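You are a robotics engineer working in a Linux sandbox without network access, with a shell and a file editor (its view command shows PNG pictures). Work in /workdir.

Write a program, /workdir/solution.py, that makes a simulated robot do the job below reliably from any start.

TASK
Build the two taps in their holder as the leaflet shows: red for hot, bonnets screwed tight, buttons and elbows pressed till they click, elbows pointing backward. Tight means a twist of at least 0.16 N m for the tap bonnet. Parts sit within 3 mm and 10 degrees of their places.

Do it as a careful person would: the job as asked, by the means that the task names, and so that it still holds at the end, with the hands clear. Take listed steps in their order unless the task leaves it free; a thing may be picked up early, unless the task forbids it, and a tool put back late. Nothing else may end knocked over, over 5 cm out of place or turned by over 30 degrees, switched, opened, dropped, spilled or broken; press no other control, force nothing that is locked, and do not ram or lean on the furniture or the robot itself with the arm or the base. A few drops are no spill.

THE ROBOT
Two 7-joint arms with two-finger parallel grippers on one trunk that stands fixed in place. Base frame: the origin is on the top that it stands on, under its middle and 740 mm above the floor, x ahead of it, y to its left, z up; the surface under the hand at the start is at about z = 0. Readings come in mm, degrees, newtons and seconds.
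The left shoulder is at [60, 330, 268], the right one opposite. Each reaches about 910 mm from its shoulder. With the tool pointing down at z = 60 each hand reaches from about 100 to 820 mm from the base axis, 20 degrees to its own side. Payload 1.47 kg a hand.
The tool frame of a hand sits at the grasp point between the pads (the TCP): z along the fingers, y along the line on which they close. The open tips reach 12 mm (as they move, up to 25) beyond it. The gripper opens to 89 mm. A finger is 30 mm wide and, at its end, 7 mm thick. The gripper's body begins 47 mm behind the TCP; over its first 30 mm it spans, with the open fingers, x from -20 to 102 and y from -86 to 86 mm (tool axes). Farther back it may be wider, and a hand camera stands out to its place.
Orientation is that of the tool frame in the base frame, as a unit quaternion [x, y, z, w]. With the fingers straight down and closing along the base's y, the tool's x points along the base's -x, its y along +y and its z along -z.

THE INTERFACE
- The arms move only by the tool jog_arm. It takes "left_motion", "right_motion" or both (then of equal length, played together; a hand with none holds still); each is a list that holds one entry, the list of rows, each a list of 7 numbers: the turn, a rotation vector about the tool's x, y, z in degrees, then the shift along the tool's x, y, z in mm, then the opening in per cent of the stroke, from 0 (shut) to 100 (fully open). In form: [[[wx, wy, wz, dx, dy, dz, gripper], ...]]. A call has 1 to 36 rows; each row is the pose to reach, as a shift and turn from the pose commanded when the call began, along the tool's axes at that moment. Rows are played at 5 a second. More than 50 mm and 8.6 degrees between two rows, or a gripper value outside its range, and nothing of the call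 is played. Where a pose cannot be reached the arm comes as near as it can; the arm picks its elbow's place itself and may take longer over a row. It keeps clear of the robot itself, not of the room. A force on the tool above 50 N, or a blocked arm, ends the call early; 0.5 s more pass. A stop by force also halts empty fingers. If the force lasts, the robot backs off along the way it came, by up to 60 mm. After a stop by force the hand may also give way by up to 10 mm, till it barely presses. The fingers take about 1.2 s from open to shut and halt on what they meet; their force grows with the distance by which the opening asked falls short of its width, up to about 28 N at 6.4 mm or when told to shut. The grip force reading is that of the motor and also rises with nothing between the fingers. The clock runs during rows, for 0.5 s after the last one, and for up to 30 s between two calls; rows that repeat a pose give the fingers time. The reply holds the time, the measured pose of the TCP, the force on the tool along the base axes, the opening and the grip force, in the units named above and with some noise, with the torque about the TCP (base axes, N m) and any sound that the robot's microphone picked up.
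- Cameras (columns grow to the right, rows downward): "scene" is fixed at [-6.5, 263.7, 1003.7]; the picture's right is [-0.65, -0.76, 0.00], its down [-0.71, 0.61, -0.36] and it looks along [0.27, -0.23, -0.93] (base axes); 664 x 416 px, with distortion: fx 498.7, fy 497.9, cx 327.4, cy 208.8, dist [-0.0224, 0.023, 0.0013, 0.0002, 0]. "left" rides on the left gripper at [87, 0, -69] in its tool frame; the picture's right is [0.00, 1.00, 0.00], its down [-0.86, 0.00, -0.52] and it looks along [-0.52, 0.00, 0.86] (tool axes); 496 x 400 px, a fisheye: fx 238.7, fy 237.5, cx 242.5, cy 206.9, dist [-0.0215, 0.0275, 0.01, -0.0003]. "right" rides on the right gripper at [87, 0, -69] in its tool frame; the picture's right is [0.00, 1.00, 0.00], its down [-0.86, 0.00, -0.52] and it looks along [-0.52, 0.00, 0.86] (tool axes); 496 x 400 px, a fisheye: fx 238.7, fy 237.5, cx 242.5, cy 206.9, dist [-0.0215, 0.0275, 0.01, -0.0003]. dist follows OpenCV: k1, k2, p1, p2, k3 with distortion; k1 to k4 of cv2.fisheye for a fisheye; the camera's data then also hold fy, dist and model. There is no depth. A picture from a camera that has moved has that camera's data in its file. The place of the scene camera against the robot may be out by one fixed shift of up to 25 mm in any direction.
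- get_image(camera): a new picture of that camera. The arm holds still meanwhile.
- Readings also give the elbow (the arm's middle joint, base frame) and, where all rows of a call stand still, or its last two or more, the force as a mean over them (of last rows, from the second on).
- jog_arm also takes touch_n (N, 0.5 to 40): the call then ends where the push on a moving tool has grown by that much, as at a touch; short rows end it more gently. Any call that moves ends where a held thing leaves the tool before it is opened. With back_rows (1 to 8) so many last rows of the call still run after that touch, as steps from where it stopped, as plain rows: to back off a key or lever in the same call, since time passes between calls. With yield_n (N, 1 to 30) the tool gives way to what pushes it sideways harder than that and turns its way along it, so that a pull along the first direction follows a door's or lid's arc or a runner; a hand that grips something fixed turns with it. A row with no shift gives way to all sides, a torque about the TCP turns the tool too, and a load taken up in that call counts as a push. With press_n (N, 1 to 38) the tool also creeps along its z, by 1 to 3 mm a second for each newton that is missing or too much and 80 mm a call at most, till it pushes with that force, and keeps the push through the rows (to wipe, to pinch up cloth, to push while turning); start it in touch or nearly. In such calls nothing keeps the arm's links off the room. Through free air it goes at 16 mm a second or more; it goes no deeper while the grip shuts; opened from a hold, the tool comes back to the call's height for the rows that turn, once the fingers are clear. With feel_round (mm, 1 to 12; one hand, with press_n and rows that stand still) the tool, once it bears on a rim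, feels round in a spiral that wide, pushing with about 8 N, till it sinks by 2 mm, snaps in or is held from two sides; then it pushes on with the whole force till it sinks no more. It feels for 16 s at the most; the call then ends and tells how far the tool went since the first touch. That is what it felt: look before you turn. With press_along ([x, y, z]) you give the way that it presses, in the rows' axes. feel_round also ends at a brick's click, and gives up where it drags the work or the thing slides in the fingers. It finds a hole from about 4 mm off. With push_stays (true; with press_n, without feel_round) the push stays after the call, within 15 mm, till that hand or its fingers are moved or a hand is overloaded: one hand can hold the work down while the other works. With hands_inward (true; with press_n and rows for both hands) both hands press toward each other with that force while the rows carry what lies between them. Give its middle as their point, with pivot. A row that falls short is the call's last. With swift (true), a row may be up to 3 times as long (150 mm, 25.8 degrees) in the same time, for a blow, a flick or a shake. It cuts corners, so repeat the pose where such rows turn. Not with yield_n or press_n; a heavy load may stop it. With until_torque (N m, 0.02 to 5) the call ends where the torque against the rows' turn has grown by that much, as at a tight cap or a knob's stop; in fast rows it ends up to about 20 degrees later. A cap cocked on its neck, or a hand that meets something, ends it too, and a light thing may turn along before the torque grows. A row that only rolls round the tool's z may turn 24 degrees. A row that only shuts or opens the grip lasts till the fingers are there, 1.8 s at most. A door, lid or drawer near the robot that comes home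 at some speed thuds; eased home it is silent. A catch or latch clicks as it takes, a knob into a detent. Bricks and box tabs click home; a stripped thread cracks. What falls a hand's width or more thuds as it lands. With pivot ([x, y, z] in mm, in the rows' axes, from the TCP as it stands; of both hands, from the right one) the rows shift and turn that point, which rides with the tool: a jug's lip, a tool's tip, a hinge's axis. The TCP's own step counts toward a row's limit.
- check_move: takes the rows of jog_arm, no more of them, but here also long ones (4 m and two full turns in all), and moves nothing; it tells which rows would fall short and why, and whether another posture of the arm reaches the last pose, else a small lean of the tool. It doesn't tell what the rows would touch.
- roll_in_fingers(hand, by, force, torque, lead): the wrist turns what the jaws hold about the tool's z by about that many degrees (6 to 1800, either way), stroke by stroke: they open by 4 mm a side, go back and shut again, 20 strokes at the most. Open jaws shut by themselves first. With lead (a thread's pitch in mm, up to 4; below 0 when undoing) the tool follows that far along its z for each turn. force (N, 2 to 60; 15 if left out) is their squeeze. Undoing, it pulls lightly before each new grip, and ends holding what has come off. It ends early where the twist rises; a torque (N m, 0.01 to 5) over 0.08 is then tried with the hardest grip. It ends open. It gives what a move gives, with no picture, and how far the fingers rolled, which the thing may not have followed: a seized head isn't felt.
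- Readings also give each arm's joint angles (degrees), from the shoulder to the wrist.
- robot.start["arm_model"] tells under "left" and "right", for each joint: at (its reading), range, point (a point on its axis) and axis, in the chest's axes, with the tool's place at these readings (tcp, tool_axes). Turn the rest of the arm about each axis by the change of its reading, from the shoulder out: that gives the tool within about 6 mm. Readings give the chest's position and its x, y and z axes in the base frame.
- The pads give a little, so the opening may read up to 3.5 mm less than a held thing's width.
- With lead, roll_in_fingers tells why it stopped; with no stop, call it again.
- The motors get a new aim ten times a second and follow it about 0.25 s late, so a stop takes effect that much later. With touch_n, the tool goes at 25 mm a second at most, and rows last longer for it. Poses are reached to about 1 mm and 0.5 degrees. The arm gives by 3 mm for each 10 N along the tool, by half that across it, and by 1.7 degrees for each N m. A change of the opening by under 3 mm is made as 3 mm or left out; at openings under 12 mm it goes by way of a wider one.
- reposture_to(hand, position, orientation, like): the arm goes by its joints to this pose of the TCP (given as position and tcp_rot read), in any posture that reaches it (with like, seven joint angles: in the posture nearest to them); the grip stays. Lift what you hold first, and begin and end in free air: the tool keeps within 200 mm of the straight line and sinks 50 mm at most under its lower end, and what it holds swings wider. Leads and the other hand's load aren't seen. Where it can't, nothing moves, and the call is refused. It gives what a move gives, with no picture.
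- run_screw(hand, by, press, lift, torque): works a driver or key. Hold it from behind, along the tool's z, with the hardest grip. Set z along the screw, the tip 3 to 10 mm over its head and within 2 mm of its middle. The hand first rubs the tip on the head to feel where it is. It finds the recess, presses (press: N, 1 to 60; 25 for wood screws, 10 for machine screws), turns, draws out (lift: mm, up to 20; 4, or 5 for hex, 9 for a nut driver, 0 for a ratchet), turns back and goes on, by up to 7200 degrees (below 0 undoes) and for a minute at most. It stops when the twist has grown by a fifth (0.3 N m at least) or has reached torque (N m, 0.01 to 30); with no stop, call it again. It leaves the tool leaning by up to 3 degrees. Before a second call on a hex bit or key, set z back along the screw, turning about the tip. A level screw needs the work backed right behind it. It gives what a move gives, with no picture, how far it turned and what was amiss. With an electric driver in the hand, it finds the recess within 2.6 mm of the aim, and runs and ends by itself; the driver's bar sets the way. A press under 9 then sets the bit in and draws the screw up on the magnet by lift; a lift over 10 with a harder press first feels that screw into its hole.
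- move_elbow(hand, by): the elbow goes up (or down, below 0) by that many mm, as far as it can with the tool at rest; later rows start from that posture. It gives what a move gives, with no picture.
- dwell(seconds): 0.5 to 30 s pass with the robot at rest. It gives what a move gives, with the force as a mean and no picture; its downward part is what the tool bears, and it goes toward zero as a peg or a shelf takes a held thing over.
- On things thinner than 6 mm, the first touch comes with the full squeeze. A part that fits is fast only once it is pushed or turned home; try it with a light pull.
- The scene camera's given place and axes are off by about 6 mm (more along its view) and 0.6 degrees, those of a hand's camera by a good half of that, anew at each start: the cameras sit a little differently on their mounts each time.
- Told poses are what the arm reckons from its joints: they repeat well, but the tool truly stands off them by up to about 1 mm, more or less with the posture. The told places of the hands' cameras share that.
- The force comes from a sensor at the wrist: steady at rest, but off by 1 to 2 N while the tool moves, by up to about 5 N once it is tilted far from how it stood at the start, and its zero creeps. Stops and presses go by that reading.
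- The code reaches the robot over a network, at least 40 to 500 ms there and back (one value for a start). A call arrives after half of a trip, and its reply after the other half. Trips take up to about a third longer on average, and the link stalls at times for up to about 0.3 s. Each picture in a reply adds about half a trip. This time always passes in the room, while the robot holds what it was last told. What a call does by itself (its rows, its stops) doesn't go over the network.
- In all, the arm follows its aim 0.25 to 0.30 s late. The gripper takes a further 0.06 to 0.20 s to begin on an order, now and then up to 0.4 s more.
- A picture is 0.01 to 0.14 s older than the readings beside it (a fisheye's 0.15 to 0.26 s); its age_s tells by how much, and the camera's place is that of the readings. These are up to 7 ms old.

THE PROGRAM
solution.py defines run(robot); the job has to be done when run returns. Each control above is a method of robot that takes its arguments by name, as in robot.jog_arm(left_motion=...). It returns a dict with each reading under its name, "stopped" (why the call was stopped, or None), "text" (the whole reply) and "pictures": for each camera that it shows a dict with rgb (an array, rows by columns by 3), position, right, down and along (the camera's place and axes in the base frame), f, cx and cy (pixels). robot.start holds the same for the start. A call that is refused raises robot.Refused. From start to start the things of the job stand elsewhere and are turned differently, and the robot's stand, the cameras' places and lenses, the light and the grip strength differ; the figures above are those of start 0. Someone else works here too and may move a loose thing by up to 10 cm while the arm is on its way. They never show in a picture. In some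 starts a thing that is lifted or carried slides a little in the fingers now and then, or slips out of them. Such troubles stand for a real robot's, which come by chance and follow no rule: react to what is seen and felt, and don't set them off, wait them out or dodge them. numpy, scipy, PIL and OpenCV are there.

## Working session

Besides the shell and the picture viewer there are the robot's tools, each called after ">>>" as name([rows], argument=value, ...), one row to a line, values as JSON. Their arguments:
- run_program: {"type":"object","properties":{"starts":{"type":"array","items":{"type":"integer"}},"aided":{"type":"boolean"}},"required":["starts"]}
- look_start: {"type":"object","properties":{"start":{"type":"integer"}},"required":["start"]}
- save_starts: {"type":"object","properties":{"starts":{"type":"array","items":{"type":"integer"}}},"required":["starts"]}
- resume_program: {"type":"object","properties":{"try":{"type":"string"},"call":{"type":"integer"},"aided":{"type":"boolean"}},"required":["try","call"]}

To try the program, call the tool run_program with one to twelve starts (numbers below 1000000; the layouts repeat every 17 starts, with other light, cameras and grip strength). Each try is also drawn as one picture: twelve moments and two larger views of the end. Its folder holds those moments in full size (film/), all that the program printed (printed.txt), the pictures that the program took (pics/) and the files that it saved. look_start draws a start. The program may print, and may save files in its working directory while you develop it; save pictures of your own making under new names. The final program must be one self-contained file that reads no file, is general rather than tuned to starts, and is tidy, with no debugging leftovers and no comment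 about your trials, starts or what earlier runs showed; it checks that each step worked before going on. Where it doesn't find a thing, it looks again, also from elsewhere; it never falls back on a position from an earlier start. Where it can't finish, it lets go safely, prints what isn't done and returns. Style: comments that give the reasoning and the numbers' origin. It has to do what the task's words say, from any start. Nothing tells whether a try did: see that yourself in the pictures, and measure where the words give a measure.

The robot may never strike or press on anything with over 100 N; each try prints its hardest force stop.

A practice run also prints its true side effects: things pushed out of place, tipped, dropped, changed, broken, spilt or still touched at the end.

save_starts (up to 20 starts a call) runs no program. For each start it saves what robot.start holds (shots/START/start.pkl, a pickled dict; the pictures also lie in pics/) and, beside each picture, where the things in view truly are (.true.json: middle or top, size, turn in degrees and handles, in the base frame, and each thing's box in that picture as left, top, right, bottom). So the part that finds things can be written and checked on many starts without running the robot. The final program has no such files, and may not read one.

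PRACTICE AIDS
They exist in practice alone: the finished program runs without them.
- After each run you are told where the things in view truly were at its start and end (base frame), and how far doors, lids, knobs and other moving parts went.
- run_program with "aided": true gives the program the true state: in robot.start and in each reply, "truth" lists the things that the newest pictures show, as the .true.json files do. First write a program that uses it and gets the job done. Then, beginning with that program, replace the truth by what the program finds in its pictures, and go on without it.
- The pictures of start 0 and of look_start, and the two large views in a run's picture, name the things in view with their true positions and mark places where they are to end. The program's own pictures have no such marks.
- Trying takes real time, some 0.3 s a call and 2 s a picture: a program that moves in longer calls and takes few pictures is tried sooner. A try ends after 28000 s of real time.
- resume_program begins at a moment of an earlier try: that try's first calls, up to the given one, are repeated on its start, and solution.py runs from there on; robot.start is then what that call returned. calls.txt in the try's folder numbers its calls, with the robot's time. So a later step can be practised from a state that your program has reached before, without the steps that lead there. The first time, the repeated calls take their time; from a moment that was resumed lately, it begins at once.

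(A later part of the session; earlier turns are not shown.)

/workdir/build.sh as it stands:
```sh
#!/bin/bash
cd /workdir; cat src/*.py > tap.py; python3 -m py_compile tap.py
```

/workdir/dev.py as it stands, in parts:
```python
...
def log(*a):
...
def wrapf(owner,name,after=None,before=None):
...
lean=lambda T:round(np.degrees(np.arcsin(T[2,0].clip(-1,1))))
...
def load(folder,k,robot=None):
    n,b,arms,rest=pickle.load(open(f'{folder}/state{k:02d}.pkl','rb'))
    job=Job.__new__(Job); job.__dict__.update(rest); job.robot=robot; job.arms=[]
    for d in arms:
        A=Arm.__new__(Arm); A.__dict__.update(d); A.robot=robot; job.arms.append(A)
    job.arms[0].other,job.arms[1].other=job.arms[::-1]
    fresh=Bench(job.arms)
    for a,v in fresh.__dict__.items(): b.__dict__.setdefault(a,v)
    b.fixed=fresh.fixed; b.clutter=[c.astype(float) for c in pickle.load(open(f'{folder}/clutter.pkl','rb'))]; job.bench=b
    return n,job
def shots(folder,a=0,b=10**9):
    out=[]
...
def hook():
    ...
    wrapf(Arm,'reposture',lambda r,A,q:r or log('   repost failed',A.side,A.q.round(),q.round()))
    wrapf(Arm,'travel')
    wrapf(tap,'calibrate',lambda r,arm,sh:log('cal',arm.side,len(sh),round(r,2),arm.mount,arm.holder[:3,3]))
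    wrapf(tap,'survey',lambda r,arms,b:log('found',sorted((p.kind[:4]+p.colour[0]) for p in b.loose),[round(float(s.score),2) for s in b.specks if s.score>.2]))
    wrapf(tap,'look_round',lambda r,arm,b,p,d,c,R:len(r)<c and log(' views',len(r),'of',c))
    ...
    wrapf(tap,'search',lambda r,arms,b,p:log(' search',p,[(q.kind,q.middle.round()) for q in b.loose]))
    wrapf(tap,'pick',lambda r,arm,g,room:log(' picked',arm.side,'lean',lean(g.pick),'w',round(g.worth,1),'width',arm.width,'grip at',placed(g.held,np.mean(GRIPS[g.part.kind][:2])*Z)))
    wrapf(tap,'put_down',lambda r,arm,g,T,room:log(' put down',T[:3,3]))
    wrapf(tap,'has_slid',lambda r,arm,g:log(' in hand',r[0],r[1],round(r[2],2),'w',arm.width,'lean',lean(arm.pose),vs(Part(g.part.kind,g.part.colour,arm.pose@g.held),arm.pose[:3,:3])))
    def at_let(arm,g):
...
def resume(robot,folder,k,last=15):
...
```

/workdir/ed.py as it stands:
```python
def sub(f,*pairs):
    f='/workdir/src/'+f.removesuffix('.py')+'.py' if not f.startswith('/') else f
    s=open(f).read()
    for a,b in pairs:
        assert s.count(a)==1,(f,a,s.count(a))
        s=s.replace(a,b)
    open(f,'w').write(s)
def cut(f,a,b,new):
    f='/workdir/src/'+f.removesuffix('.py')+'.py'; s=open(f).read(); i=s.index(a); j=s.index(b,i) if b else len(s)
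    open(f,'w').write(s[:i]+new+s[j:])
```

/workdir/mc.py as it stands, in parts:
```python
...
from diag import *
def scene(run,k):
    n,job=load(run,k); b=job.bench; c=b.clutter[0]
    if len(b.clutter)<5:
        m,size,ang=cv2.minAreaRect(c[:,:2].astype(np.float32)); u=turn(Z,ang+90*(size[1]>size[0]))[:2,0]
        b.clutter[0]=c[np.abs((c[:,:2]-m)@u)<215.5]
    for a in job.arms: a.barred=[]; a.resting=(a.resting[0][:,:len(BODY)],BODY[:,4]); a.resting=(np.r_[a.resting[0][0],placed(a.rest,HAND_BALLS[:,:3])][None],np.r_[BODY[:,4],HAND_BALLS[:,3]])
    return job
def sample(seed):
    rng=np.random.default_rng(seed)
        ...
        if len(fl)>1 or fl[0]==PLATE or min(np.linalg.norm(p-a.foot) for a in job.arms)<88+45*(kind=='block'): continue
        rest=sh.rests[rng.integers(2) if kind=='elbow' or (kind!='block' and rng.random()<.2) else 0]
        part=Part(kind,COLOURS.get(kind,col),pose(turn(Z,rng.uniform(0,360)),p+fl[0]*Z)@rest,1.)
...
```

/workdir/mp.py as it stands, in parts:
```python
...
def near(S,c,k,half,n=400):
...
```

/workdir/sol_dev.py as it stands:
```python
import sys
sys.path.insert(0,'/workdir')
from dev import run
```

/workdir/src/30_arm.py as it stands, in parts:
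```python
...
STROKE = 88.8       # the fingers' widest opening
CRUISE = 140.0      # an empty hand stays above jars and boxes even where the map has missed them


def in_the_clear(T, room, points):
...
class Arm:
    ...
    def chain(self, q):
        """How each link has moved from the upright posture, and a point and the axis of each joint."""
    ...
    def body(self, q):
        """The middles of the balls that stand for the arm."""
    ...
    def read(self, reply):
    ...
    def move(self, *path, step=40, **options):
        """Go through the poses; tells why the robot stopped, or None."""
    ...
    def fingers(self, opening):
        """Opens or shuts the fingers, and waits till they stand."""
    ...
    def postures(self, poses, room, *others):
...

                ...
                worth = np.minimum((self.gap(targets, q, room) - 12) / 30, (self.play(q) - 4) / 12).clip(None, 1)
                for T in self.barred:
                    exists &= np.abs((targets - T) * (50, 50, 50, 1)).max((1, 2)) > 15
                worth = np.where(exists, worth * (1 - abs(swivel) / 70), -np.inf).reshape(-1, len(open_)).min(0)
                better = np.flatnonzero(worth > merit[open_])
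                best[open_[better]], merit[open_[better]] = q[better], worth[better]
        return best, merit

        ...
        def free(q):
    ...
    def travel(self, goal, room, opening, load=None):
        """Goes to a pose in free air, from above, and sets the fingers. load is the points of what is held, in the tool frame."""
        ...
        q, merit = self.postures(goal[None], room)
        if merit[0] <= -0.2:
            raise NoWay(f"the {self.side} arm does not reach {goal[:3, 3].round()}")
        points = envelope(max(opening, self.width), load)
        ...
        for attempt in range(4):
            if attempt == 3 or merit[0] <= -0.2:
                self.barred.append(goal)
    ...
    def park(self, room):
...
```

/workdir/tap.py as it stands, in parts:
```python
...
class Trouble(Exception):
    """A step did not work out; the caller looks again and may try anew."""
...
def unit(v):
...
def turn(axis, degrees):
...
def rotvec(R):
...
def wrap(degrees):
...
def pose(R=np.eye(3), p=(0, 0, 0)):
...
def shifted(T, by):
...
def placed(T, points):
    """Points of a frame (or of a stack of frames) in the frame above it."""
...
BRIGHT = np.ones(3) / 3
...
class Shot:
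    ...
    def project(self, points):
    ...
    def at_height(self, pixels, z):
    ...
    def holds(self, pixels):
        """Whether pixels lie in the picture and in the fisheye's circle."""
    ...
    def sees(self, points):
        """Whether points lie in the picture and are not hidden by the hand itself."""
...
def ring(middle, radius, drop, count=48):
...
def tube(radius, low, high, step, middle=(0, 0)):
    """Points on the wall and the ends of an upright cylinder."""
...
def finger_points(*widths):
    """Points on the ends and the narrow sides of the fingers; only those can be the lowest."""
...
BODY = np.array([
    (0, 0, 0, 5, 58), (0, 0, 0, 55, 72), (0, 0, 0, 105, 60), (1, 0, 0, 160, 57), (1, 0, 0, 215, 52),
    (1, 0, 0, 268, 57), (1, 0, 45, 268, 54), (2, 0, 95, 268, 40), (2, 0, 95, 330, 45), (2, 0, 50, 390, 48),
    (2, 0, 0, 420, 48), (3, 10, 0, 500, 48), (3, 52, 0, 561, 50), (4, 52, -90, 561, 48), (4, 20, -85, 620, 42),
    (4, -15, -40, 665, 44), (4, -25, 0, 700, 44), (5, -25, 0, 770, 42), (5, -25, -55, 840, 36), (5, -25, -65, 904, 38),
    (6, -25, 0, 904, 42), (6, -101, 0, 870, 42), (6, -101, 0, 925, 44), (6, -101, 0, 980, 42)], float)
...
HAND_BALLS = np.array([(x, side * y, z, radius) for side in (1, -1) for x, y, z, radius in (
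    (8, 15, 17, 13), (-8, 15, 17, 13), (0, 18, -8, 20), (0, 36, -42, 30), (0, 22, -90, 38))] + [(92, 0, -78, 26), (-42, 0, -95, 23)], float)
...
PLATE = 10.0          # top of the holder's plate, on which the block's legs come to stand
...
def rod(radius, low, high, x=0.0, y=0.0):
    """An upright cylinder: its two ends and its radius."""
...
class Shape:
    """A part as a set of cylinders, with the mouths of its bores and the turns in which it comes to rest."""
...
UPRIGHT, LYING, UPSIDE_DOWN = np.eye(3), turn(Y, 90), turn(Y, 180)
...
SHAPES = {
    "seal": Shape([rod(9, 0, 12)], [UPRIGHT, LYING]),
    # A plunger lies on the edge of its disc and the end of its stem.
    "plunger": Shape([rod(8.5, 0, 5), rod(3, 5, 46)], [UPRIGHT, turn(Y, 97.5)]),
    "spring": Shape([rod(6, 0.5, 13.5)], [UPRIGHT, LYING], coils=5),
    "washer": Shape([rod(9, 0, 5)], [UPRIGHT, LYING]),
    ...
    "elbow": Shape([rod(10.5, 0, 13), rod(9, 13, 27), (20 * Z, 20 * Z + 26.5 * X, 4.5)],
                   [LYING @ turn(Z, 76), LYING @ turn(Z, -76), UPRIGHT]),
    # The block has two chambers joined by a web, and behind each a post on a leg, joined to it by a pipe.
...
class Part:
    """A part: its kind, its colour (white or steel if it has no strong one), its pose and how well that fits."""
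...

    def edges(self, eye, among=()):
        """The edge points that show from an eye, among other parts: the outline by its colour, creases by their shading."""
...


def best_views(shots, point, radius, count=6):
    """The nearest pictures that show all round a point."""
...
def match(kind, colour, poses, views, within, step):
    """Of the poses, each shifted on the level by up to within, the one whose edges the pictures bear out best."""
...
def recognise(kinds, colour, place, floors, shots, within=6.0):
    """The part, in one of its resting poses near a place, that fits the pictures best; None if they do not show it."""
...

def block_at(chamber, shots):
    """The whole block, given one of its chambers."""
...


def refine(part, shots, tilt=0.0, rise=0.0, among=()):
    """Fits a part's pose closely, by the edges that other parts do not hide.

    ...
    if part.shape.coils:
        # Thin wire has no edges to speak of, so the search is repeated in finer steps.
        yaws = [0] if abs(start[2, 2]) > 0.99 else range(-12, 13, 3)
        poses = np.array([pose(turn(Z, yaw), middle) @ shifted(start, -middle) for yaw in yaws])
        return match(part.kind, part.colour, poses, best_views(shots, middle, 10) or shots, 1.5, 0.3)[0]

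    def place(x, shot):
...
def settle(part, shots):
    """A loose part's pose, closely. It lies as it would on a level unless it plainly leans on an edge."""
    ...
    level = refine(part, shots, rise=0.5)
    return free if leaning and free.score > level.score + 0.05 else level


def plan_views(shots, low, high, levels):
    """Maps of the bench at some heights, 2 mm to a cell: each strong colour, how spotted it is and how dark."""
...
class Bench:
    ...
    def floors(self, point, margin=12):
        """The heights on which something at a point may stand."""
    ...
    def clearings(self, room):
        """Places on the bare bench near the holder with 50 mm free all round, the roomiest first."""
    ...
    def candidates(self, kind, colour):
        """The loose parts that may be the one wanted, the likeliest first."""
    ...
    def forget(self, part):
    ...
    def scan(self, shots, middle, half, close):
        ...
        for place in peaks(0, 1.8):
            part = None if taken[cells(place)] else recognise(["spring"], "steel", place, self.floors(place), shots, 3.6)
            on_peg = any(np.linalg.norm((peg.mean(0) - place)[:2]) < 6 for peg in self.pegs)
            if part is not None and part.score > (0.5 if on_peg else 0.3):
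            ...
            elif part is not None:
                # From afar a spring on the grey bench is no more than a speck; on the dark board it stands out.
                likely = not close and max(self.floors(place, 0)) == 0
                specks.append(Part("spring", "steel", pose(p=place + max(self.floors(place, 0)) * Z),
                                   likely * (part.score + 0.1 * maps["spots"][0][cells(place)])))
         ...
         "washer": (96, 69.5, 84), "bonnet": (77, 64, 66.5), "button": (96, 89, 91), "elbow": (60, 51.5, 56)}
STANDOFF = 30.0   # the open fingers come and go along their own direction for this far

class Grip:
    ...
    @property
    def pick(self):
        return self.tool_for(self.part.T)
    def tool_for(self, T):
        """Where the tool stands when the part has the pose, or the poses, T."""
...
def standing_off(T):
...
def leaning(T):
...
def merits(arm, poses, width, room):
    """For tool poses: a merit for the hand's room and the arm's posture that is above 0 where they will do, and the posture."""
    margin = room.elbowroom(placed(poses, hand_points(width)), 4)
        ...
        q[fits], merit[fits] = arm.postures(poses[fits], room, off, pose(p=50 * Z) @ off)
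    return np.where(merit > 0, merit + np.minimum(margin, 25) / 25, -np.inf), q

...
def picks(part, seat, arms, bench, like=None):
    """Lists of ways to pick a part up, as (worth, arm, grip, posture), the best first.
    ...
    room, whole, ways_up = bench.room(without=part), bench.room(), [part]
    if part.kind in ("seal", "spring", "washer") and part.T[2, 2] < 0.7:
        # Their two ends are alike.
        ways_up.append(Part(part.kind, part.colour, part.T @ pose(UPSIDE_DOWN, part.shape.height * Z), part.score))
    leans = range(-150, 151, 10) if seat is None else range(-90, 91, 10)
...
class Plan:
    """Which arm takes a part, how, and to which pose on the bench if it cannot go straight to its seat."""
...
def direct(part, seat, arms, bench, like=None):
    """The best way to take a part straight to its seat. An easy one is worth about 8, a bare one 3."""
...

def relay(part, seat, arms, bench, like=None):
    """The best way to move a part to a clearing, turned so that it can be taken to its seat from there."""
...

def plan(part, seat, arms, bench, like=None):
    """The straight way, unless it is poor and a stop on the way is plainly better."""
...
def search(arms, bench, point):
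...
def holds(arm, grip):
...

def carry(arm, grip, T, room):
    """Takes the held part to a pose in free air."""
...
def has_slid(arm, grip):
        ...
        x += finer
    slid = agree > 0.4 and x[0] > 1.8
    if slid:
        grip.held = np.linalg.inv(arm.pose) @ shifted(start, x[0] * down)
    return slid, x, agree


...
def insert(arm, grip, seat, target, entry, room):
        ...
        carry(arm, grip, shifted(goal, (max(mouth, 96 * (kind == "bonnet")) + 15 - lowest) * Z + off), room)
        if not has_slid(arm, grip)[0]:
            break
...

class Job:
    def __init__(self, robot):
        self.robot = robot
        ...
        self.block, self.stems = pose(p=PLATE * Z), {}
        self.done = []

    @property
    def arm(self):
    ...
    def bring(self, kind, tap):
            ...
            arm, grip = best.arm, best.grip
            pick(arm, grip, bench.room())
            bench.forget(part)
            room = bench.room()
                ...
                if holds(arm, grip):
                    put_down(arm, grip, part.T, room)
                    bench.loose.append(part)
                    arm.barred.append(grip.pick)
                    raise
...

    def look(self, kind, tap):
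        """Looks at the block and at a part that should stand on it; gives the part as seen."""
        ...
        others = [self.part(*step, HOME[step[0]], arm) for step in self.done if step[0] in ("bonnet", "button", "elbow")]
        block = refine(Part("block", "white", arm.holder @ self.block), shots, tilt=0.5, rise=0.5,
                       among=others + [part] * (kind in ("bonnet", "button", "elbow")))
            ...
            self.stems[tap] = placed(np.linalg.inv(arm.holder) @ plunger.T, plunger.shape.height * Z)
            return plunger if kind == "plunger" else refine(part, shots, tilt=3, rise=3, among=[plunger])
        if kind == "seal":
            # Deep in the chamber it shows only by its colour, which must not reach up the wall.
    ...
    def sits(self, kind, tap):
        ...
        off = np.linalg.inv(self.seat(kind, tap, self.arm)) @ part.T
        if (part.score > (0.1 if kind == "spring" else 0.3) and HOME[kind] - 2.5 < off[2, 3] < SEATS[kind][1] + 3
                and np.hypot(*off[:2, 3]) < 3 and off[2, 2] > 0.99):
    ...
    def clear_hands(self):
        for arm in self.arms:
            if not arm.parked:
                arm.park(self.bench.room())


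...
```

View /workdir/v/a.png

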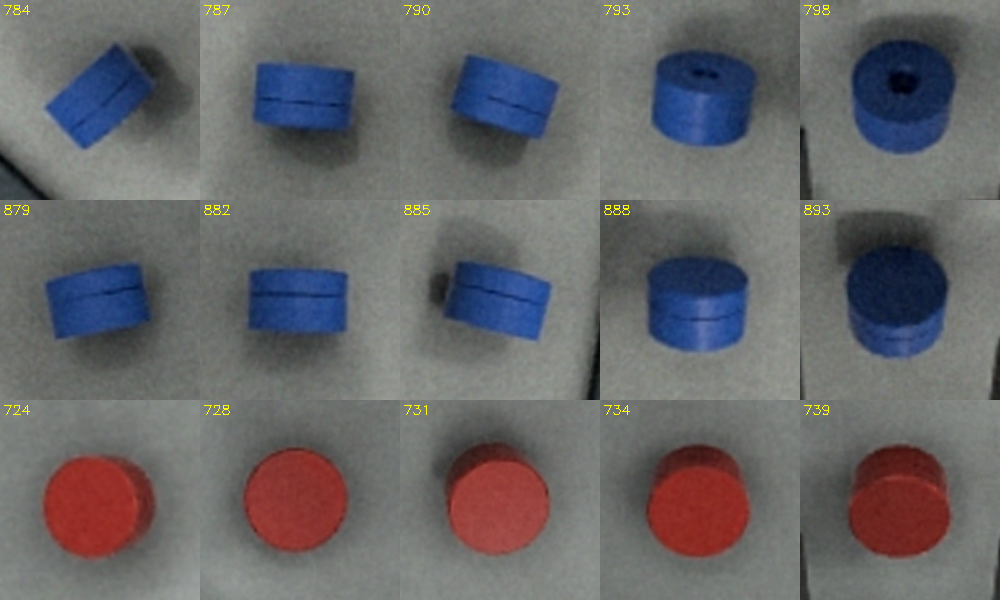

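```bash
cd /workdir
sed -n '/==== 1[12]/,$p' runs/030_start148/log.txt | cut -c1-230 | head -14; tail -c 1500 runs/030_start148/printed.txt
```

```text
 745 ==== 11 button red t1368 cpu101
 762  inspect left button [126.4  25.    7. ] score 0.90 moved [ 0.1  0.5 -0.5] true-est [-0.6 -0.6  0.5] tilt 0/0
 767 TROUBLE in pick the button is no longer where it was seen
 782  inspect left button [126.6  25.6   6.5] GONE
 802  search [126.6  25.6   6.5] [('elbow', array([334., -46.,  10.])), ('elbow', array([415., -82.,  10.])), ('button', array([ 34., 135.,   7.])), ('spring', array([300., -98.,  16.]))]
 915  search None [('spring', array([300., -98.,  16.])), ('elbow', array([334., -46.,  10.])), ('button', array([ 33., 134.,   7.])), ('elbow', array([416., -82.,  10.]))]
 915 TROUBLE in find it was not found
1028  search None [('spring', array([300., -98.,  16.])), ('elbow', array([335., -46.,  10.])), ('button', array([ 34., 134.,   7.])), ('elbow', array([415., -82.,  10.]))]
1028 TROUBLE in find it was not found
1141  search None [('spring', array([300., -98.,  16.])), ('elbow', array([334., -46.,  10.])), ('button', array([ 34., 134.,   7.])), ('elbow', array([415., -82.,  10.]))]
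1141 TROUBLE in find it was not found
1254  search None [('spring', array([300., -98.,  16.])), ('elbow', array([335., -46.,  10.])), ('button', array([ 33., 134.,   7.])), ('elbow', array([415., -81.,  10.]))]
1254 TROUBLE in find it was not found
1367  search None [('spring', array([300., -98.,  16.])), ('elbow', array([335., -46.,  10.])), ('button', array([ 35., 134.,   7.])), ('elbow', array([415., -82.,  10.]))]
The blue tap's seal: no way was found to take it to its place.
The red tap's button: the button is no longer where it was seen.
The red tap's button: it was not found.
The red tap's button: it was not found.
The red tap's button: it was not found.
The red tap's button: it was not found.
The red tap's button: it was not found.
Stopped: the red tap's button could not be fitted. Not done: button (red), button (blue), elbow (red), elbow (blue)
```

```bash
cd /workdir && cat > d.py <<'EOF'
from mp import *
S=shots('runs/030_start148',780,915)
ims=near(S,np.array([55,0,7.]),8,110,300)
sheet(ims,4,gain=1.5)
EOF
python3 d.py; grep -n "blue tap's seal\|no way was" runs/030_start148/log.txt | head -3;  sed -n '/==== 2 /,/==== 3/p' runs/030_start148/log.txt | cut -c1-150
```

```text
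33: 286 TROUBLE in find no way was found to take it to its place
 246 ==== 2 seal blue t346 cpu30
 251 REFUSED reposture_to it found no way there; nothing moved
 251    repost failed left [ -9. -41.   2. 170.   1.  51. 126.] [-40. -65.  50. 175.  48.  69. 119.]
 253 REFUSED reposture_to it found no way there; nothing moved
 253    repost failed left [-22. -66.  26. 173.  26.  71. 123.] [-40. -65.  50. 175.  48.  69. 119.]
 255 REFUSED reposture_to it found no way there; nothing moved
 255    repost failed left [-26. -64.  30. 164.  29.  79. 123.] [-40. -65.  50. 175.  48.  69. 119.]
 255 TROUBLE in travel the left arm finds no way to [262. 333.  97.]
 265  inspect left seal [182.7 369.6   6. ] score 0.60 moved [ 0.3 -0.8 -0.4] true-est [-0.1 -0.8  0.4] tilt 0/0
 276 REFUSED reposture_to it found no way there; nothing moved
 276    repost failed right [ 72.  61.  14.  39. -14.  82. -56.] [ 72.  65.  25.  38. -23.  80. -42.]
 278 REFUSED reposture_to it found no way there; nothing moved
 278    repost failed right [ 72.  67.  27.  31. -22.  85. -44.] [ 72.  65.  25.  38. -23.  80. -42.]
 280 REFUSED reposture_to it found no way there; nothing moved
 280    repost failed right [ 70.  68.  26.  24. -21.  91. -44.] [ 72.  65.  25.  38. -23.  80. -42.]
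 280 TROUBLE in travel the right arm finds no way to [181. 372. 115.]
 286  inspect right seal [183.1 368.8   5.6] score 0.69 moved [-2.  -0.7 -3.4] true-est [ 1.9 -0.1  3.8] tilt 0/15
 286 TROUBLE in find no way was found to take it to its place
 302  inspect left seal [181.1 368.1   2.2] score 0.58 moved [2.1 1.2 3.6] true-est [-0.2 -1.3  0.1] tilt 0/0
 310  picked left lean 40 w 3.6 width 16.8 grip at [-13.   0.  23.]
 312 REFUSED reposture_to it found no way there; nothing moved
 312    repost failed left [ -6. -30.  25. 168.  -9.  74. 152.] [  58.   59.    0.   54.   33.   91. -128.]
 316  let go at [  11.1 -239.9    0.5] F [ 0.3 -0.5 -1.2] w 16.8
 319  put down [ 260.  -259.4    0. ]
 334  inspect left seal [ 260.  -259.4    6. ] score 0.71 moved [-0.2  0.7 -0.6] true-est [ 0.2 -0.4  0.6] tilt 0/0
 342  picked left lean 0 w 3.7 width 16.8 grip at [ 0.   0.  24.8]
 346  in hand False [ 0.8 -0.1] 0.24 w 16.8 lean 0 true-est [-0.7 -0.2 -1.1] tilt 2/0
 348  let go at [  0.3 -41.4  60.4] F [-0.2  0.4 -0.6] w 16.8
 361  look seal block [0.1 0.1 9.9] [-0.2 -0.6  0.5] part [  0.1 -41.8  38. ] rot [0.  0.  0.4] score 1.00 true-est [-0.5 -1.1 -0.3] tilt 0/0 stem 
 361 ==== 3 plunger red t557 cpu76
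```

View /workdir/v/a.png

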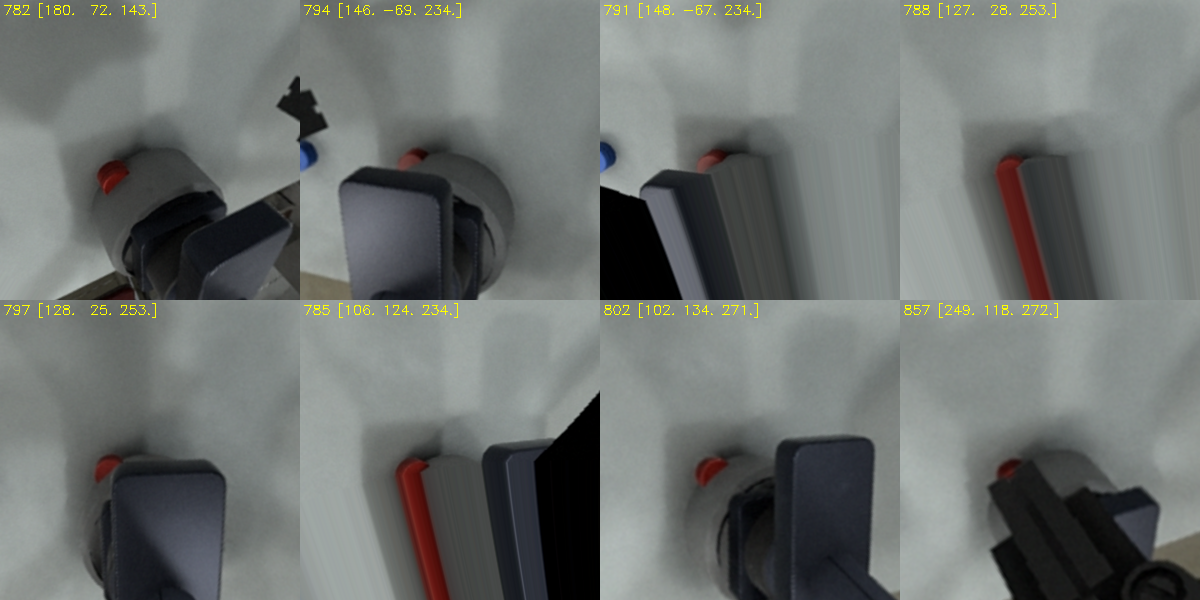

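```bash
cd /workdir && cp -r src src_bak4 && cat > e.py <<'EOF'
from ed import *
# --- tight postures as a last resort
sub('30_arm',
("""CRUISE = 140.0      # an empty hand stays above jars and boxes even where the map has missed them
""","""CRUISE = 140.0      # an empty hand stays above jars and boxes even where the map has missed them
CRAMPED = -0.35     # the least merit of a posture that is still worth a try: the robot may stop short of it
"""),
("""        if merit[0] <= -0.2:
            raise NoWay""","""        if merit[0] <= CRAMPED:
            raise NoWay"""),
("if attempt == 3 or merit[0] <= -0.2:","if attempt == 3 or merit[0] <= CRAMPED:"),
("worth = np.where(exists, worth * (1 - abs(swivel) / 70), -np.inf)","worth = np.where(exists, worth - np.abs(worth * swivel) / 70, -np.inf)"),
)
sub('65_grasp',
('''    """For tool poses: a merit for the hand's room and the arm's posture that is above 0 where they will do, and the posture."""''',
 '''    """For tool poses: a merit for the hand's room and the arm's posture, and the posture. Cramped ones are a last resort."""'''),
("return np.where(merit > 0, merit + np.minimum(margin, 25) / 25, -np.inf), q",
 "return np.where(merit > CRAMPED, merit + np.minimum(margin, 25) / 25 - (merit < 0) * (2 - 8 * merit.clip(-1)), -np.inf), q"),
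)
cut('65_grasp','def relay(','def plan(','''def on_bench(grip, R):
    """The held part's pose when the tool, turned as R, brings it down over the origin, and how far it has left to fall."""
    T = pose(R) @ grip.held
    cloud = placed(T, grip.part.shape.cloud)
    fall = max(cloud[:, 2].min() - (finger_points(grip.width, grip.open) @ R[2]).min() + 1, 0)
    return shifted(T, -np.r_[cloud.mean(0)[:2], cloud[:, 2].min() - fall]), fall


def relay(part, seat, arms, bench, like=None):
    """The best way to move a part to a clearing, turned so that it can be taken to its seat from there.

    A part that stands on its head is laid on its side by swinging the hand from one lean to the other.
    """
    room, best, choices = bench.room(without=part), Plan(), []
    swings = (90, -90) if part.T[2, 2] < -0.7 else (0,)
    for worth, arm, grip, _ in itertools.chain(*picks(part, None, arms, bench, like)):
        for R in (grip.pick[:3, :3] @ turn(Y, swing) for swing in swings):
            T, fall = on_bench(grip, R)
            if leaning(R) < 62 and fall < 16:
                choices.append((worth - fall / 10, arm, grip, T, fall))
    choices = sorted(choices, key=lambda choice: -choice[0])[:30]
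    for place in bench.clearings(room)[:4] if choices else ():
        for yaw in range(0, 360, 45):
            shift = pose(turn(Z, yaw), place)
            poses = shift @ np.array([grip.tool_for(T) for _, _, grip, T, _ in choices])
            merit = {arm: merits(arm, poses, 40, room)[0] for arm in {choice[1] for choice in choices}}
            first, arm, grip, T, fall = max(((worth + merit[arm][k] - abs(wrap(yaw)) / 400, arm, *rest)
                                             for k, (worth, arm, *rest) in enumerate(choices)), key=lambda choice: choice[0])
            if first > best.worth:
                second = direct(Part(part.kind, part.colour, shifted(shift @ T, -fall * Z)), seat, arms, bench).worth
                # The worse of the two moves counts most.
                worth = 0.8 * min(first, second) + 0.2 * max(first, second)
                if worth > best.worth:
                    best = Plan(worth, arm, grip, shift @ T)
        if best.worth > 5.5:
            break
    return best


''')
sub('40_parts',("[LYING @ turn(Z, 76), LYING @ turn(Z, -76), UPRIGHT]),","[LYING @ turn(Z, 76), LYING @ turn(Z, -76), UPRIGHT, UPSIDE_DOWN]),"),
('''    "spring": Shape([rod(6, 0.5, 13.5)], [UPRIGHT, LYING], coils=5),''','''    "spring": Shape([rod(6, 0.5, 13.5)], [UPRIGHT], coils=5),'''))
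sub('60_finding',
('''    def edges(self, eye, among=()):''','''    def end_for_end(self):
        return Part(self.kind, self.colour, self.T @ pose(UPSIDE_DOWN, self.shape.height * Z), self.score)

    def edges(self, eye, among=()):'''),
('''def block_at(chamber, shots):''','''def lying_spring(middle, views):
    """The spring that best fits lying near a point. From above, its upper wires are stripes 3.5 mm apart."""
    steps, yaws = np.arange(-18, 18.1, 0.5), np.arange(0, 180, 7.5)
    offsets = np.stack(np.meshgrid(steps, steps, [3.5], indexing="ij"), -1)[:, :, 0]
    waves = np.exp(2j * np.pi / 3.5 * (offsets @ turn(Z, yaws[:, None])[:, :, 0].T))
    stripes = np.zeros(waves.shape)
    for shot in views:
        light = shot.sample(shot.project(middle + offsets), shot.light())
        light -= cv2.GaussianBlur(light, (0, 0), 4)
        stripes += np.abs(ndimage.gaussian_filter(light[..., None] * waves, (7, 7, 0))) / len(views)
    stripes[np.linalg.norm(offsets, axis=2) > 11] = 0
    i, j, k = np.unravel_index(stripes.argmax(), stripes.shape)
    # The wire's helix runs 5 degrees askew. A standing spring has stripes every way, which counts against it;
    # what is left is 0.03 or more for a lying one and under 0.02 for an edge of something else.
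    T = pose(turn(Z, yaws[k] - 5) @ LYING, middle + offsets[i, j] * (1, 1, 0)) @ pose(p=-SHAPES["spring"].middle)
    return Part("spring", "steel", T, 12 * (stripes[i, j, k] - 2.5 * np.median(stripes[i, j])))


def spring_at(place, floors, shots):
    """The spring, standing or lying, that fits a place best; None if the pictures do not show the place."""
    standing = recognise(["spring"], "steel", place, floors, shots, 3.6)
    if standing is None:
        return None
    lying = lying_spring(standing.middle - Z, best_views(shots, standing.middle, 10, 4))
    return lying if lying.score > 0.3 else standing


def block_at(chamber, shots):'''),
('''        # Thin wire has no edges to speak of, so the search is repeated in finer steps.
        yaws = [0] if abs(start[2, 2]) > 0.99 else range(-12, 13, 3)
        poses = np.array([pose(turn(Z, yaw), middle) @ shifted(start, -middle) for yaw in yaws])
        return match(part.kind, part.colour, poses, best_views(shots, middle, 10) or shots, 1.5, 0.3)[0]
''','''        # Thin wire has no edges to speak of, so the search is repeated in finer steps.
        views = best_views(shots, middle, 10) or shots
        return match(part.kind, part.colour, start[None], views, 1.5, 0.3)[0] if abs(start[2, 2]) > 0.9 else lying_spring(middle, views)
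'''),
('''    return free if leaning and free.score > level.score + 0.05 else level
''','''    part = free if leaning and free.score > level.score + 0.05 else level
    return part.end_for_end() if part.kind == "button" and hole_below(part, shots) < 0 else part


def hole_below(button, shots):
    """Above 0 if the dark hole that takes the stem is in the button's lower end, as far as either end shows."""
    proof = 0.0
    for shot, (height, out) in itertools.product(shots, ((0, -1), (button.shape.height, 1))):
        hole, face = (placed(button.T, ring(height * Z, radius, BRIGHT)[:, 0]) for radius in (1.5, 8))
        facing = out * button.T[:3, 2] @ unit(shot.eye - hole[0])
        if facing > 0.15 and shot.sees(face).all():
            hole, face = (shot.sample(shot.project(points)[None]).max(2).mean() for points in (hole, face))
            # The hole is about half as bright as the face round it.
            proof -= out * facing * (0.85 - hole / face)
    return proof
'''),
('''recognise(["spring"], "steel", place, self.floors(place), shots, 3.6)
            on_peg''','''spring_at(place, self.floors(place), shots)
            on_peg'''),
('''                # From afar a spring on the grey bench is no more than a speck; on the dark board it stands out.
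                likely = not close and max(self.floors(place, 0)) == 0
''','''                # From afar a spring on the grey bench is no more than a speck; on the dark board it mostly stands out.
                likely = 0 if close or on_peg else 0.3 if max(self.floors(place, 0)) else 1
'''))
sub('65_grasp',('''        ways_up.append(Part(part.kind, part.colour, part.T @ pose(UPSIDE_DOWN, part.shape.height * Z), part.score))''','''        ways_up.append(part.end_for_end())'''),
('''    swings = (90, -90) if part.T[2, 2] < -0.7 else (0,)''','''    swings = (90, -90) if part.T[2, 2] < -0.7 and part.kind not in TWO_ENDED else (0,)'''),
('''    if part.kind in ("seal", "spring", "washer") and part.T[2, 2] < 0.7:
        # Their two ends are alike.
''','''    if part.kind in TWO_ENDED and part.T[2, 2] < 0.7:
'''),
('''STANDOFF = 30.0 ''','''TWO_ENDED = ("seal", "spring", "washer")   # these go in either way up
STANDOFF = 30.0 '''))
cut('75_handling','def pick(','def carry(','''def still_there(arm, part):
    """Whether one more picture bears out a part's place; someone may have moved it meanwhile."""
    seen = refine(part, [arm.look()])
    return seen.score > 0.4 * part.score and np.linalg.norm(seen.middle - part.middle) < (4 if part.shape.coils else 2.5)


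def pick(arm, grip):
    """Takes a part that the open fingers stand off from."""
    part = grip.part
    stop = arm.move(grip.pick, step=4, touch_n=TOUCH + 1)
    miss = (np.linalg.inv(grip.pick) @ arm.pose)[:3, 3]
    # Close to its own foot the robot ends a move early; the part may still lie between the pads.
    if stop and np.linalg.norm(miss * (1, 2, 1)) > (7 if stop == "fell short" else 2.5):
        arm.move(standing_off(grip.pick), step=10)
        arm.barred.append(grip.pick)
        raise Trouble(f"the fingers did not get to the {part.kind}")
    if stop and stop != "fell short":
        arm.move(shifted(arm.aim, 1.2 * Z))
    arm.fingers(0)
    if not holds(arm, grip):
        width = arm.width
        let_go(arm, grip)
        arm.barred.append(grip.pick)
        raise Trouble(f"the fingers shut to {width:.1f} mm, which is not the {part.kind}")
    # The fingers centre and square the part between them; along the pads it stays where it was.
    off = np.linalg.inv(arm.pose) @ grip.pick
    grip.held = pose(turn(Y, rotvec(off[:3, :3])[1]), off[:3, 3] * (1, 0, 1)) @ grip.held


''')
sub('75_handling',('''    slid = agree > 0.4 and x[0] > 1.8
''','''    slid = agree > 0.4 and x[0] > 1.8
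    arm.noted = x, agree
'''),("    return slid, x, agree\n","    return slid\n"),("if not has_slid(arm, grip)[0]:","if not has_slid(arm, grip):"))
sub('80_job',
('''        self.done = []
''','''        self.done = []
        self.doubted = np.zeros(3)   # where a part last seemed to have gone from
'''),
('''            pick(arm, grip, bench.room())
''','''            arm.travel(standing_off(grip.pick), bench.room(), grip.open)
            # One picture can mislead: a part that is then found in the same place again is taken.
            if not still_there(arm, part) and np.linalg.norm(part.middle - self.doubted) > 2:
                self.doubted = part.middle
                raise Trouble("it is no longer where it was seen")
            pick(arm, grip)
'''),
('''                    put_down(arm, grip, part.T, room)
                    bench.loose.append(part)
''','''                    self.set_aside(arm, grip, room)
'''),
('''    def look(self, kind, tap):''','''    def set_aside(self, arm, grip, room):
        """Sets a held part down: where it was, else on a clearing, else straight under the hand."""
        part, lowered = grip.part, on_bench(grip, grip.pick[:3, :3])[0]
        for T in [part.T] + [shifted(lowered, place) for place in self.bench.clearings(room)[:3]] + [None]:
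            with contextlib.suppress(NoWay):
                if T is None:
                    arm.move(shifted(arm.aim, -arm.aim[2, 3] * Z), step=4, touch_n=TOUCH)
                    T = arm.pose @ grip.held
                    let_go(arm, grip)
                else:
                    put_down(arm, grip, T, room)
                return self.bench.loose.append(Part(part.kind, part.colour, T, 1.0))

    def look(self, kind, tap):'''),
('''refine(Part("block", "white", arm.holder @ self.block), shots, tilt=0.5, rise=0.5,''','''refine(Part("block", "white", shifted(arm.holder, PLATE * Z)), shots, tilt=0.3, rise=0.3,'''),
('''            return plunger if kind == "plunger" else refine(part, shots, tilt=3, rise=3, among=[plunger])
''','''            if kind == "spring":
                # A spring that has missed the stem pushes the plunger over.
                return Part(kind, part.colour, part.T, plunger.score > 0.5 and glints(chamber, shots))
            return plunger if kind == "plunger" else refine(part, shots, tilt=3, rise=3, among=[plunger])
'''),
('''        if (part.score > (0.1 if kind == "spring" else 0.3) and HOME''','''        if (part.score > 0.3 and HOME'''),
('''class Job:
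''','''def glints(chamber, shots):
    """Whether grey wire glints over a plunger's coloured disc.

    Against the chamber's white rim, the grey there spreads by 0.3 to 0.4 with a spring and by 0.1 to 0.2 without.
    """
    spreads = []
    for shot in shots:
        mouth, rim = (shot.project(placed(chamber.T, points)) for points in (tube(8, 56, 56, 0.7), ring(56 * Z, 11, BRIGHT)[:, 0]))
        disc = mouth[np.linalg.norm((shot.at_height(mouth, HOME["spring"]) - chamber.middle)[:, :2], axis=1) < 7.5]
        grey = (shot.rgb / shot.cast).min(2)
        spreads.append(np.ptp(np.percentile(shot.sample(disc[None], grey), (30, 90))) / np.median(shot.sample(rim[None], grey)))
    return np.median(spreads) > 0.22


class Job:
'''),
('''            if not arm.parked:
                arm.park(self.bench.room())
''','''            # An arm that finds no way to its rest has at least risen clear.
            with contextlib.suppress(Trouble):
                if not arm.parked:
                    arm.park(self.bench.room())
'''),
)
sub('/workdir/dev.py',("lambda r,arm,g,room:log(' picked'","lambda r,arm,g:log(' picked'"),("r[0],r[1],round(r[2],2)","r,arm.noted[0],round(arm.noted[1],2)"),
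("    job=Job.__new__(Job); job.__dict__.update(rest)","    job=Job.__new__(Job); job.doubted=np.zeros(3); job.__dict__.update(rest)"),
("    job.arms[0].other,job.arms[1].other=job.arms[::-1]\n","    job.arms[0].other,job.arms[1].other=job.arms[::-1]\n    for a in job.arms: a.barred=[]; a.resting=(np.r_[a.body(a.rest_q[None])[0],placed(a.rest,HAND_BALLS[:,:3])][None],np.r_[BODY[:,4],HAND_BALLS[:,3]])\n"),
("    return n,job\n","""    c=b.clutter[0]
    if len(b.clutter)<5:
        m,size,ang=cv2.minAreaRect(c[:,:2].astype(np.float32)); u=turn(Z,ang+90*(size[1]>size[0]))[:2,0]
        b.clutter[0]=c[np.abs((c[:,:2]-m)@u)<215.5]
    return n,job
"""))
cut('/workdir/mc.py','def scene','def sample','def scene(run,k): return load(run,k)[1]\n') if 0 else None
s=open('mc.py').read(); i=s.index('def scene'); j=s.index('def sample'); s=s[:i]+'def scene(run,k): return load(run,k)[1]\n'+s[j:]
s=s.replace("rest=sh.rests[rng.integers(2) if kind=='elbow' or (kind!='block' and rng.random()<.2) else 0]","rests=sh.rests+[pose(LYING,(-7,0,6))]*(kind=='spring'); rest=rests[rng.integers(2) if kind=='elbow' or (kind!='block' and rng.random()<.2) else 0]")
open('mc.py','w').write(s)
EOF
python3 e.py && ./build.sh
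cat > d.py <<'EOF'
from mc import *
job=scene('runs/030_start136',3); k=3
kind,col=STEPS[k]; part=job.bench.candidates(kind,col)[0]; t=time.time()
P=plan(part,job.seat(kind,col),job.arms,job.bench); print(k,part.middle,P.worth,P.arm and P.arm.side,P.stop is not None,P.grip and lean(P.grip.pick),time.time()-t)
# hole test
for a,b in ((780,793),(875,888)):
    S=shots('runs/030_start137',a,b)[-4:]
    p=recognise(['button'],'blue',np.array([477,284,0.]),[0],S); q=settle(p,S); print(q.T[:3,2],hole_below(q,S),[round(hole_below(q,[s]),3) for s in S])
S=shots('runs/030_start137',722,734)[-4:];p=recognise(['button'],'red',np.array([432,-64,0.]),[0],S); q=settle(p,S); print(q.T[:3,2],hole_below(q,S))
# tumble
for k in (9,11,13):
    job=scene('runs/030_start146',k); kind,col=STEPS[k]; b=job.bench; part=b.candidates(kind,col)[0]; b.forget(part)
    part=Part(kind,part.colour,pose(p=part.middle*(1,1,0)+max(b.floors(part.middle,0))*Z)@SHAPES[kind].rests[0]@pose(UPSIDE_DOWN,SHAPES[kind].height*Z) if kind!='elbow' else pose(p=part.middle*(1,1,0)+max(b.floors(part.middle,0))*Z)@SHAPES[kind].rests[3],1); b.loose.append(part); t=time.time()
    P=plan(part,job.seat(kind,col),job.arms,b); print(kind,P.worth,P.grip and (lean(P.grip.pick),lean(P.grip.tool_for(P.stop)),placed(P.stop,part.shape.cloud)[:,2].min()),time.time()-t)
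EOF
python3 d.py; python3 mc.py 36 122 136 151
```

```text
3 [110.  247.6   7.4] 0.7065104377167768 left True 40 3.900219678878784
[-0.1 -1.   0. ] 0.016731858000678522 [0.0, 0.0, 0.0, np.float64(0.017)]
[-0.1 -1.  -0. ] 0.05804509671932026 [0.0, 0.0, 0.0, np.float64(0.058)]
[-0.  0.  1.] 0.5042616575131492
bonnet 6.88680249518049 (-30, 60, np.float64(0.0)) 4.6461992263793945
button 5.865772946464086 (60, -30, np.float64(3.7343071621868518)) 5.2222394943237305
elbow 6.790027076876861 (-30, 60, np.float64(0.0)) 6.89971399307251
36 142 seal up [ 146. -282.] relay 5.6 7s
122 151 button up [ 122. -399.] direct 3.2 5s
136 152 seal up [  61. -422.] relay 3.1 6s
151 150 spring up [ 130. -273.] relay 2.8 5s
```

```bash
cd /workdir && cat > e.py <<'EOF'
from ed import *
cut('60_finding','def hole_below(','def plan_views','''def hole_below(button, shots):
    """Above 0 if the dark hole that takes the stem is in the button's lower end, as far as either end shows."""
    proof = 0.0
    for shot, (height, out) in itertools.product(shots, ((0, -1), (button.shape.height, 1))):
        face = placed(button.T, ring(height * Z, 8, BRIGHT)[:, 0])
        facing = out * button.T[:3, 2] @ unit(shot.eye - face.mean(0))
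        if facing > 0.2 and shot.sees(face).all():
            # From the side the hole is a mere slit, so the darkest spot near the middle stands for it.
            bright = cv2.GaussianBlur(shot.rgb.max(2), (0, 0), 0.7)
            hole, face = (shot.sample(shot.project(points)[None], bright) for points in (placed(button.T, tube(3, height - 1, height + 1, 0.7)), face))
            proof -= out * facing * (0.82 - hole.min() / np.median(face))
    return proof


''')
EOF
python3 e.py && ./build.sh && cat > d.py <<'EOF'
from mc import *
import re
for a,b in ((780,793),(875,888)):
    S=shots('runs/030_start137',a,b)[-4:]
    p=recognise(['button'],'blue',np.array([477,284,0.]),[0],S); q=settle(p,S); print(q.T[:3,2],[round(float(hole_below(q,[s])),3) for s in S])
out=[]
for f in sorted(glob.glob('runs/029_*/log.txt')+glob.glob('runs/030_*/log.txt')):
    fo=os.path.dirname(f); col=None
    for l in open(f):
        m=re.search(r'==== \d+ \w+ (\w+)',l)
        if m: col=m[1]
        m=re.match(r'\s*(\d+)  inspect (\w+) button \[(.*?)\] score.*tilt (\d+)',l)
        if m and int(m[4])<45:
            n=int(m[1]); p=np.array(m[3].split(),float); S=shots(fo,n-16,n)[-4:]
            q=recognise(['button'],col,p,[0,6],S); q=settle(q,S); out.append((round(float(hole_below(q,S)),2),int(m[4]),int(q.T[2,2]>0)))
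print(sorted(out))
EOF
python3 d.py
```

```text
[-0.1 -1.   0. ] [0.0, 0.0, 0.0, 0.096]
[-0.1 -1.  -0. ] [0.0, 0.0, 0.0, 0.03]
[(0.45, 0, 1), (0.46, 24, 1), (0.48, 0, 1), (0.48, 0, 1), (0.51, 0, 1), (0.53, 24, 1), (0.54, 0, 1), (0.56, 0, 1), (0.56, 0, 1), (0.56, 0, 1), (0.57, 0, 1), (0.57, 0, 1), (0.58, 0, 1), (0.58, 0, 1), (0.58, 0, 1), (0.58, 0, 1), (0.6, 0, 1), (0.6, 0, 1), (0.61, 0, 1), (0.61, 0, 1), (0.61, 0, 1), (0.62, 0, 1), (0.62, 0, 1), (0.64, 0, 1), (0.64, 0, 1), (0.64, 0, 1)]
```

```bash
cd /workdir && sed -i 's/facing \* (0.82 - hole/facing * (0.76 - hole/' src/60_finding.py && python3 - <<'EOF'
from ed import *
sub('60_finding',("            proof -= out * facing * (0.76","            # It has 0.55 of the face's brightness, against 0.95 on the plain end.\n            proof -= out * facing * (0.76"))
EOF
./build.sh; cat > solution.py <<'EOF'
import sys
sys.path.insert(0,'/workdir')
import dev
def run(robot): dev.resume(robot,'030_start136',3,5)
EOF
```

```text
(no output)
```

>>> resume_program(try="030_start136", call=333, aided=true)

```text
start 136: the program ran to its end; ended at 1067 s after 311 calls; force stops 0; side effects: none; picture: runs/033_start136/film.png
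truly, at the start (base frame, mm): tap block middle [203.0, -344.0, 28.0], turned 94.0 degrees; valve seal middle [216.0, 341.0, 12.0], turned 96.0 degrees; red plunger middle [99.0, 248.0, 6.0], turned -95.0 degrees; spring middle [286.0, 367.0, 13.0], turned 94.0 degrees; brass washer middle [275.0, 285.0, 16.0], turned -90.0 degrees; valve seal middle [275.0, -133.0, 6.0], turned 34.0 degrees; blue plunger middle [318.0, 146.0, 23.0], turned 180.0 degrees; spring middle [257.0, 195.0, 13.0], turned 178.0 degrees; brass washer middle [275.0, 225.0, 16.0], turned -90.0 degrees; tap bonnet middle [311.0, -78.0, 12.0], turned -127.0 degrees; red push button middle [171.0, 428.0, 7.0], turned -128.0 degrees; red hose elbow middle [29.0, -223.0, 8.0], turned 50.0 degrees; tap bonnet middle [305.0, 97.0, 12.0], turned -52.0 degrees; blue push button middle [94.0, 98.0, 7.0], turned -105.0 degrees; blue hose elbow middle [409.0, -289.0, 8.0], turned 11.0 degrees; tap leaflet middle [511.0, 26.0, 133.0], turned -87.0 degrees
truly, at the end (base frame, mm): tap block middle [220.0, 30.0, 38.0], turned -90.0 degrees; red plunger middle [198.0, 72.0, 73.0], turned -77.0 degrees; spring middle [286.0, 367.0, 13.0], turned 94.0 degrees; brass washer middle [275.0, 285.0, 16.0], turned -90.0 degrees; blue plunger middle [198.0, -13.0, 73.0], turned 148.0 degrees; spring middle [257.0, 195.0, 13.0], turned 178.0 degrees; brass washer middle [275.0, 225.0, 16.0], turned -90.0 degrees; tap bonnet middle [311.0, -78.0, 12.0], turned -127.0 degrees; red hose elbow middle [29.0, -223.0, 8.0], turned 50.0 degrees; tap bonnet middle [305.0, 97.0, 12.0], turned -52.0 degrees; blue push button middle [94.0, 98.0, 7.0], turned -105.0 degrees; blue hose elbow middle [409.0, -289.0, 8.0],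 turned 11.0 degrees; filter housing middle [263.0, 492.0, 58.0], turned -90.0 degrees; filter housing middle [358.0, 492.0, 58.0], turned -90.0 degrees; filter housing middle [168.0, 492.0, 58.0], turned -90.0 degrees; black cartridge middle [308.0, 582.0, 35.0], turned -90.0 degrees
The red tap's plunger: the fingers did not get to the plunger.
The red tap's plunger: no way was found to take it to its place.
The red tap's plunger: the fingers did not get to the plunger.
The red tap's plunger: no way was found to take it to its place.
The red tap's plunger: it slipped out of the fingers.
done
```

```bash
cd /workdir; cut -c1-200 runs/033_start136/log.txt
```

```text
 333 ==== 3 plunger red t0 cpu0
 347  inspect left plunger [110.  247.6   7.4] score 0.81 moved [-1.1 -0.4 -0.4] true-est [0.3 0.9 0.4] tilt 98/97
 355 TROUBLE in pick the fingers did not get to the plunger
 372  inspect left plunger [108.9 247.2   7. ] score 0.82 moved [ 0.3 -0.1 -0.1] true-est [0.  1.  0.4] tilt 98/97
 372 TROUBLE in find no way was found to take it to its place
 386  inspect left plunger [109.2 247.1   6.9] score 0.79 moved [-0.1  0.1 -0.2] true-est [0.2 0.9 0.7] tilt 98/97
 393 TROUBLE in pick the fingers did not get to the plunger
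 410  inspect left plunger [109.1 247.2   6.7] score 0.84 moved [ 0.2 -0.1  0.1] true-est [-0.1  1.   0.6] tilt 98/98
 410 TROUBLE in find no way was found to take it to its place
 425  inspect left plunger [109.3 247.1   6.8] score 0.84 moved [ 0.1  0.3 -0.2] true-est [-0.1  0.7  0.8] tilt 98/98
 433  picked left lean 40 w 3.4 width 17.1 grip at [ 6.2 -0.  40.3]
 445  let go at [  22.3 -226.9    9.8] F [0.2 0.7 0.4] w 17.1
 448  put down [ 219.8 -197.6    9.1]
 466  inspect left plunger [ 220.  -210.2    7.4] score 0.78 moved [ 0.3 -0.5 -0.4] true-est [0.6 0.8 0.4] tilt 98/97
 474  picked left lean 2 w 5.0 width 5.9 grip at [-0.2  0.  24.7]
 479  let go at [  53.3 -330.2    9.8] F [0.  0.9 0.6] w 5.9
 482  put down [ 251.  -301.4    9.1]
 500  inspect right plunger [ 260.  -310.2    7.4] score 0.85 moved [ 0.9  1.1 -0.4] true-est [-0.3  0.1  0.3] tilt 98/97
 509  picked right lean 58 w 2.5 width 5.9 grip at [-11.9   0.   21.7]
 511    * jog_arm stopped in row 5 (right hand): the held thing left the tool; the comma  [-0.8, -0.3, -0.1]
 511 TROUBLE in travel it slipped out of the fingers
 512  let go at [  73.3 -306.3   69.4] F [-0.5  0.  -0.4] w 0.0
 535  search [ 272.4 -275.5   69.8] [('washer', array([275., 224.,  15.])), ('elbow', array([  25., -226.,   10.])), ('button', array([172., 427.,   7.])), ('button', array([94., 97.,  7.])), ('plunge
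 549  inspect right plunger [ 283.8 -316.5    7.4] score 0.81 moved [ 0.4  0.4 -0.2] true-est [-0.1 -0.4  0.2] tilt 98/97
 558  picked right lean 58 w 2.6 width 5.9 grip at [-11.7   0.   22.1]
 573  in hand False [-0.6  0.2] 0.47 w 5.9 lean -40 true-est [ 0.2  0.2 -0.2] tilt 0/0
 575  let go at [-0.5 42.  53.1] F [-0.3  0.8 -0.6] w 5.9
 591  look plunger block [-0.1 -0.2 10.4] [ 0.1 -0.1  0.3] part [-0.5 41.9 49.1] rot [-0.1  0.   0.3] score 0.92 true-est [ 0.4 -0.6  0.5] tilt 0/0 stem [-0.5 42.  95.1]
 591 ==== 4 plunger blue t979 cpu64
 607  inspect left plunger [317.9 144.8  12.7] score 0.70 moved [-0.  -0.1 -0.4] true-est [0.1 1.3 0.4] tilt 0/0
 614  picked left lean 0 w 5.0 width 5.9 grip at [-0.2  0.  29.6]
 624  in hand False [-1.3 -0.4] 0.62 w 5.9 lean 0 true-est [ 0.3  0.2 -1.1] tilt 0/0
 626  let go at [ -0.2 -42.3  49.9] F [0.3 0.7 0.9] w 5.9
 642  look plunger block [-0.  -0.7 10. ] [-0.1 -0.3  0.3] part [ -0.4 -42.5  49. ] rot [0.3 0.2 9.5] score 0.91 true-est [0.3 0.6 1.3] tilt 0/0 stem [ -0.2 -42.8  95. ]
 644 END t1067 cpu66
```

```bash
cd /workdir && cat > e.py <<'EOF'
from ed import *
sub('30_arm',("""                for T in self.barred:
                    exists &= np.abs((targets - T) * (50, 50, 50, 1)).max((1, 2)) > 15
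""","""                for T in self.barred:
                    # What is much like a pose that has failed is a last resort.
                    apart = np.abs((targets - T) * (50, 50, 50, 1)).max((1, 2))
                    exists &= apart > 3
                    worth = np.where(apart > 15, worth, np.minimum(worth, 0) - 0.02)
"""))
sub('/workdir/dev.py',("    wrapf(Arm,'travel')\n","    wrapf(Arm,'travel')\n    wrapf(Arm,'move',lambda r,A,*p,**k:r=='fell short' and log('   fell short',A.side,(np.linalg.inv(p[-1])@A.pose)[:3,3],'at',A.pose[:3,3],A.q.round()))\n"))
EOF
python3 e.py && ./build.sh && cp sol_dev.py solution.py; timeout 500 python3 t8.py 2>&1 | tail -5
```

```text
(no output)
```

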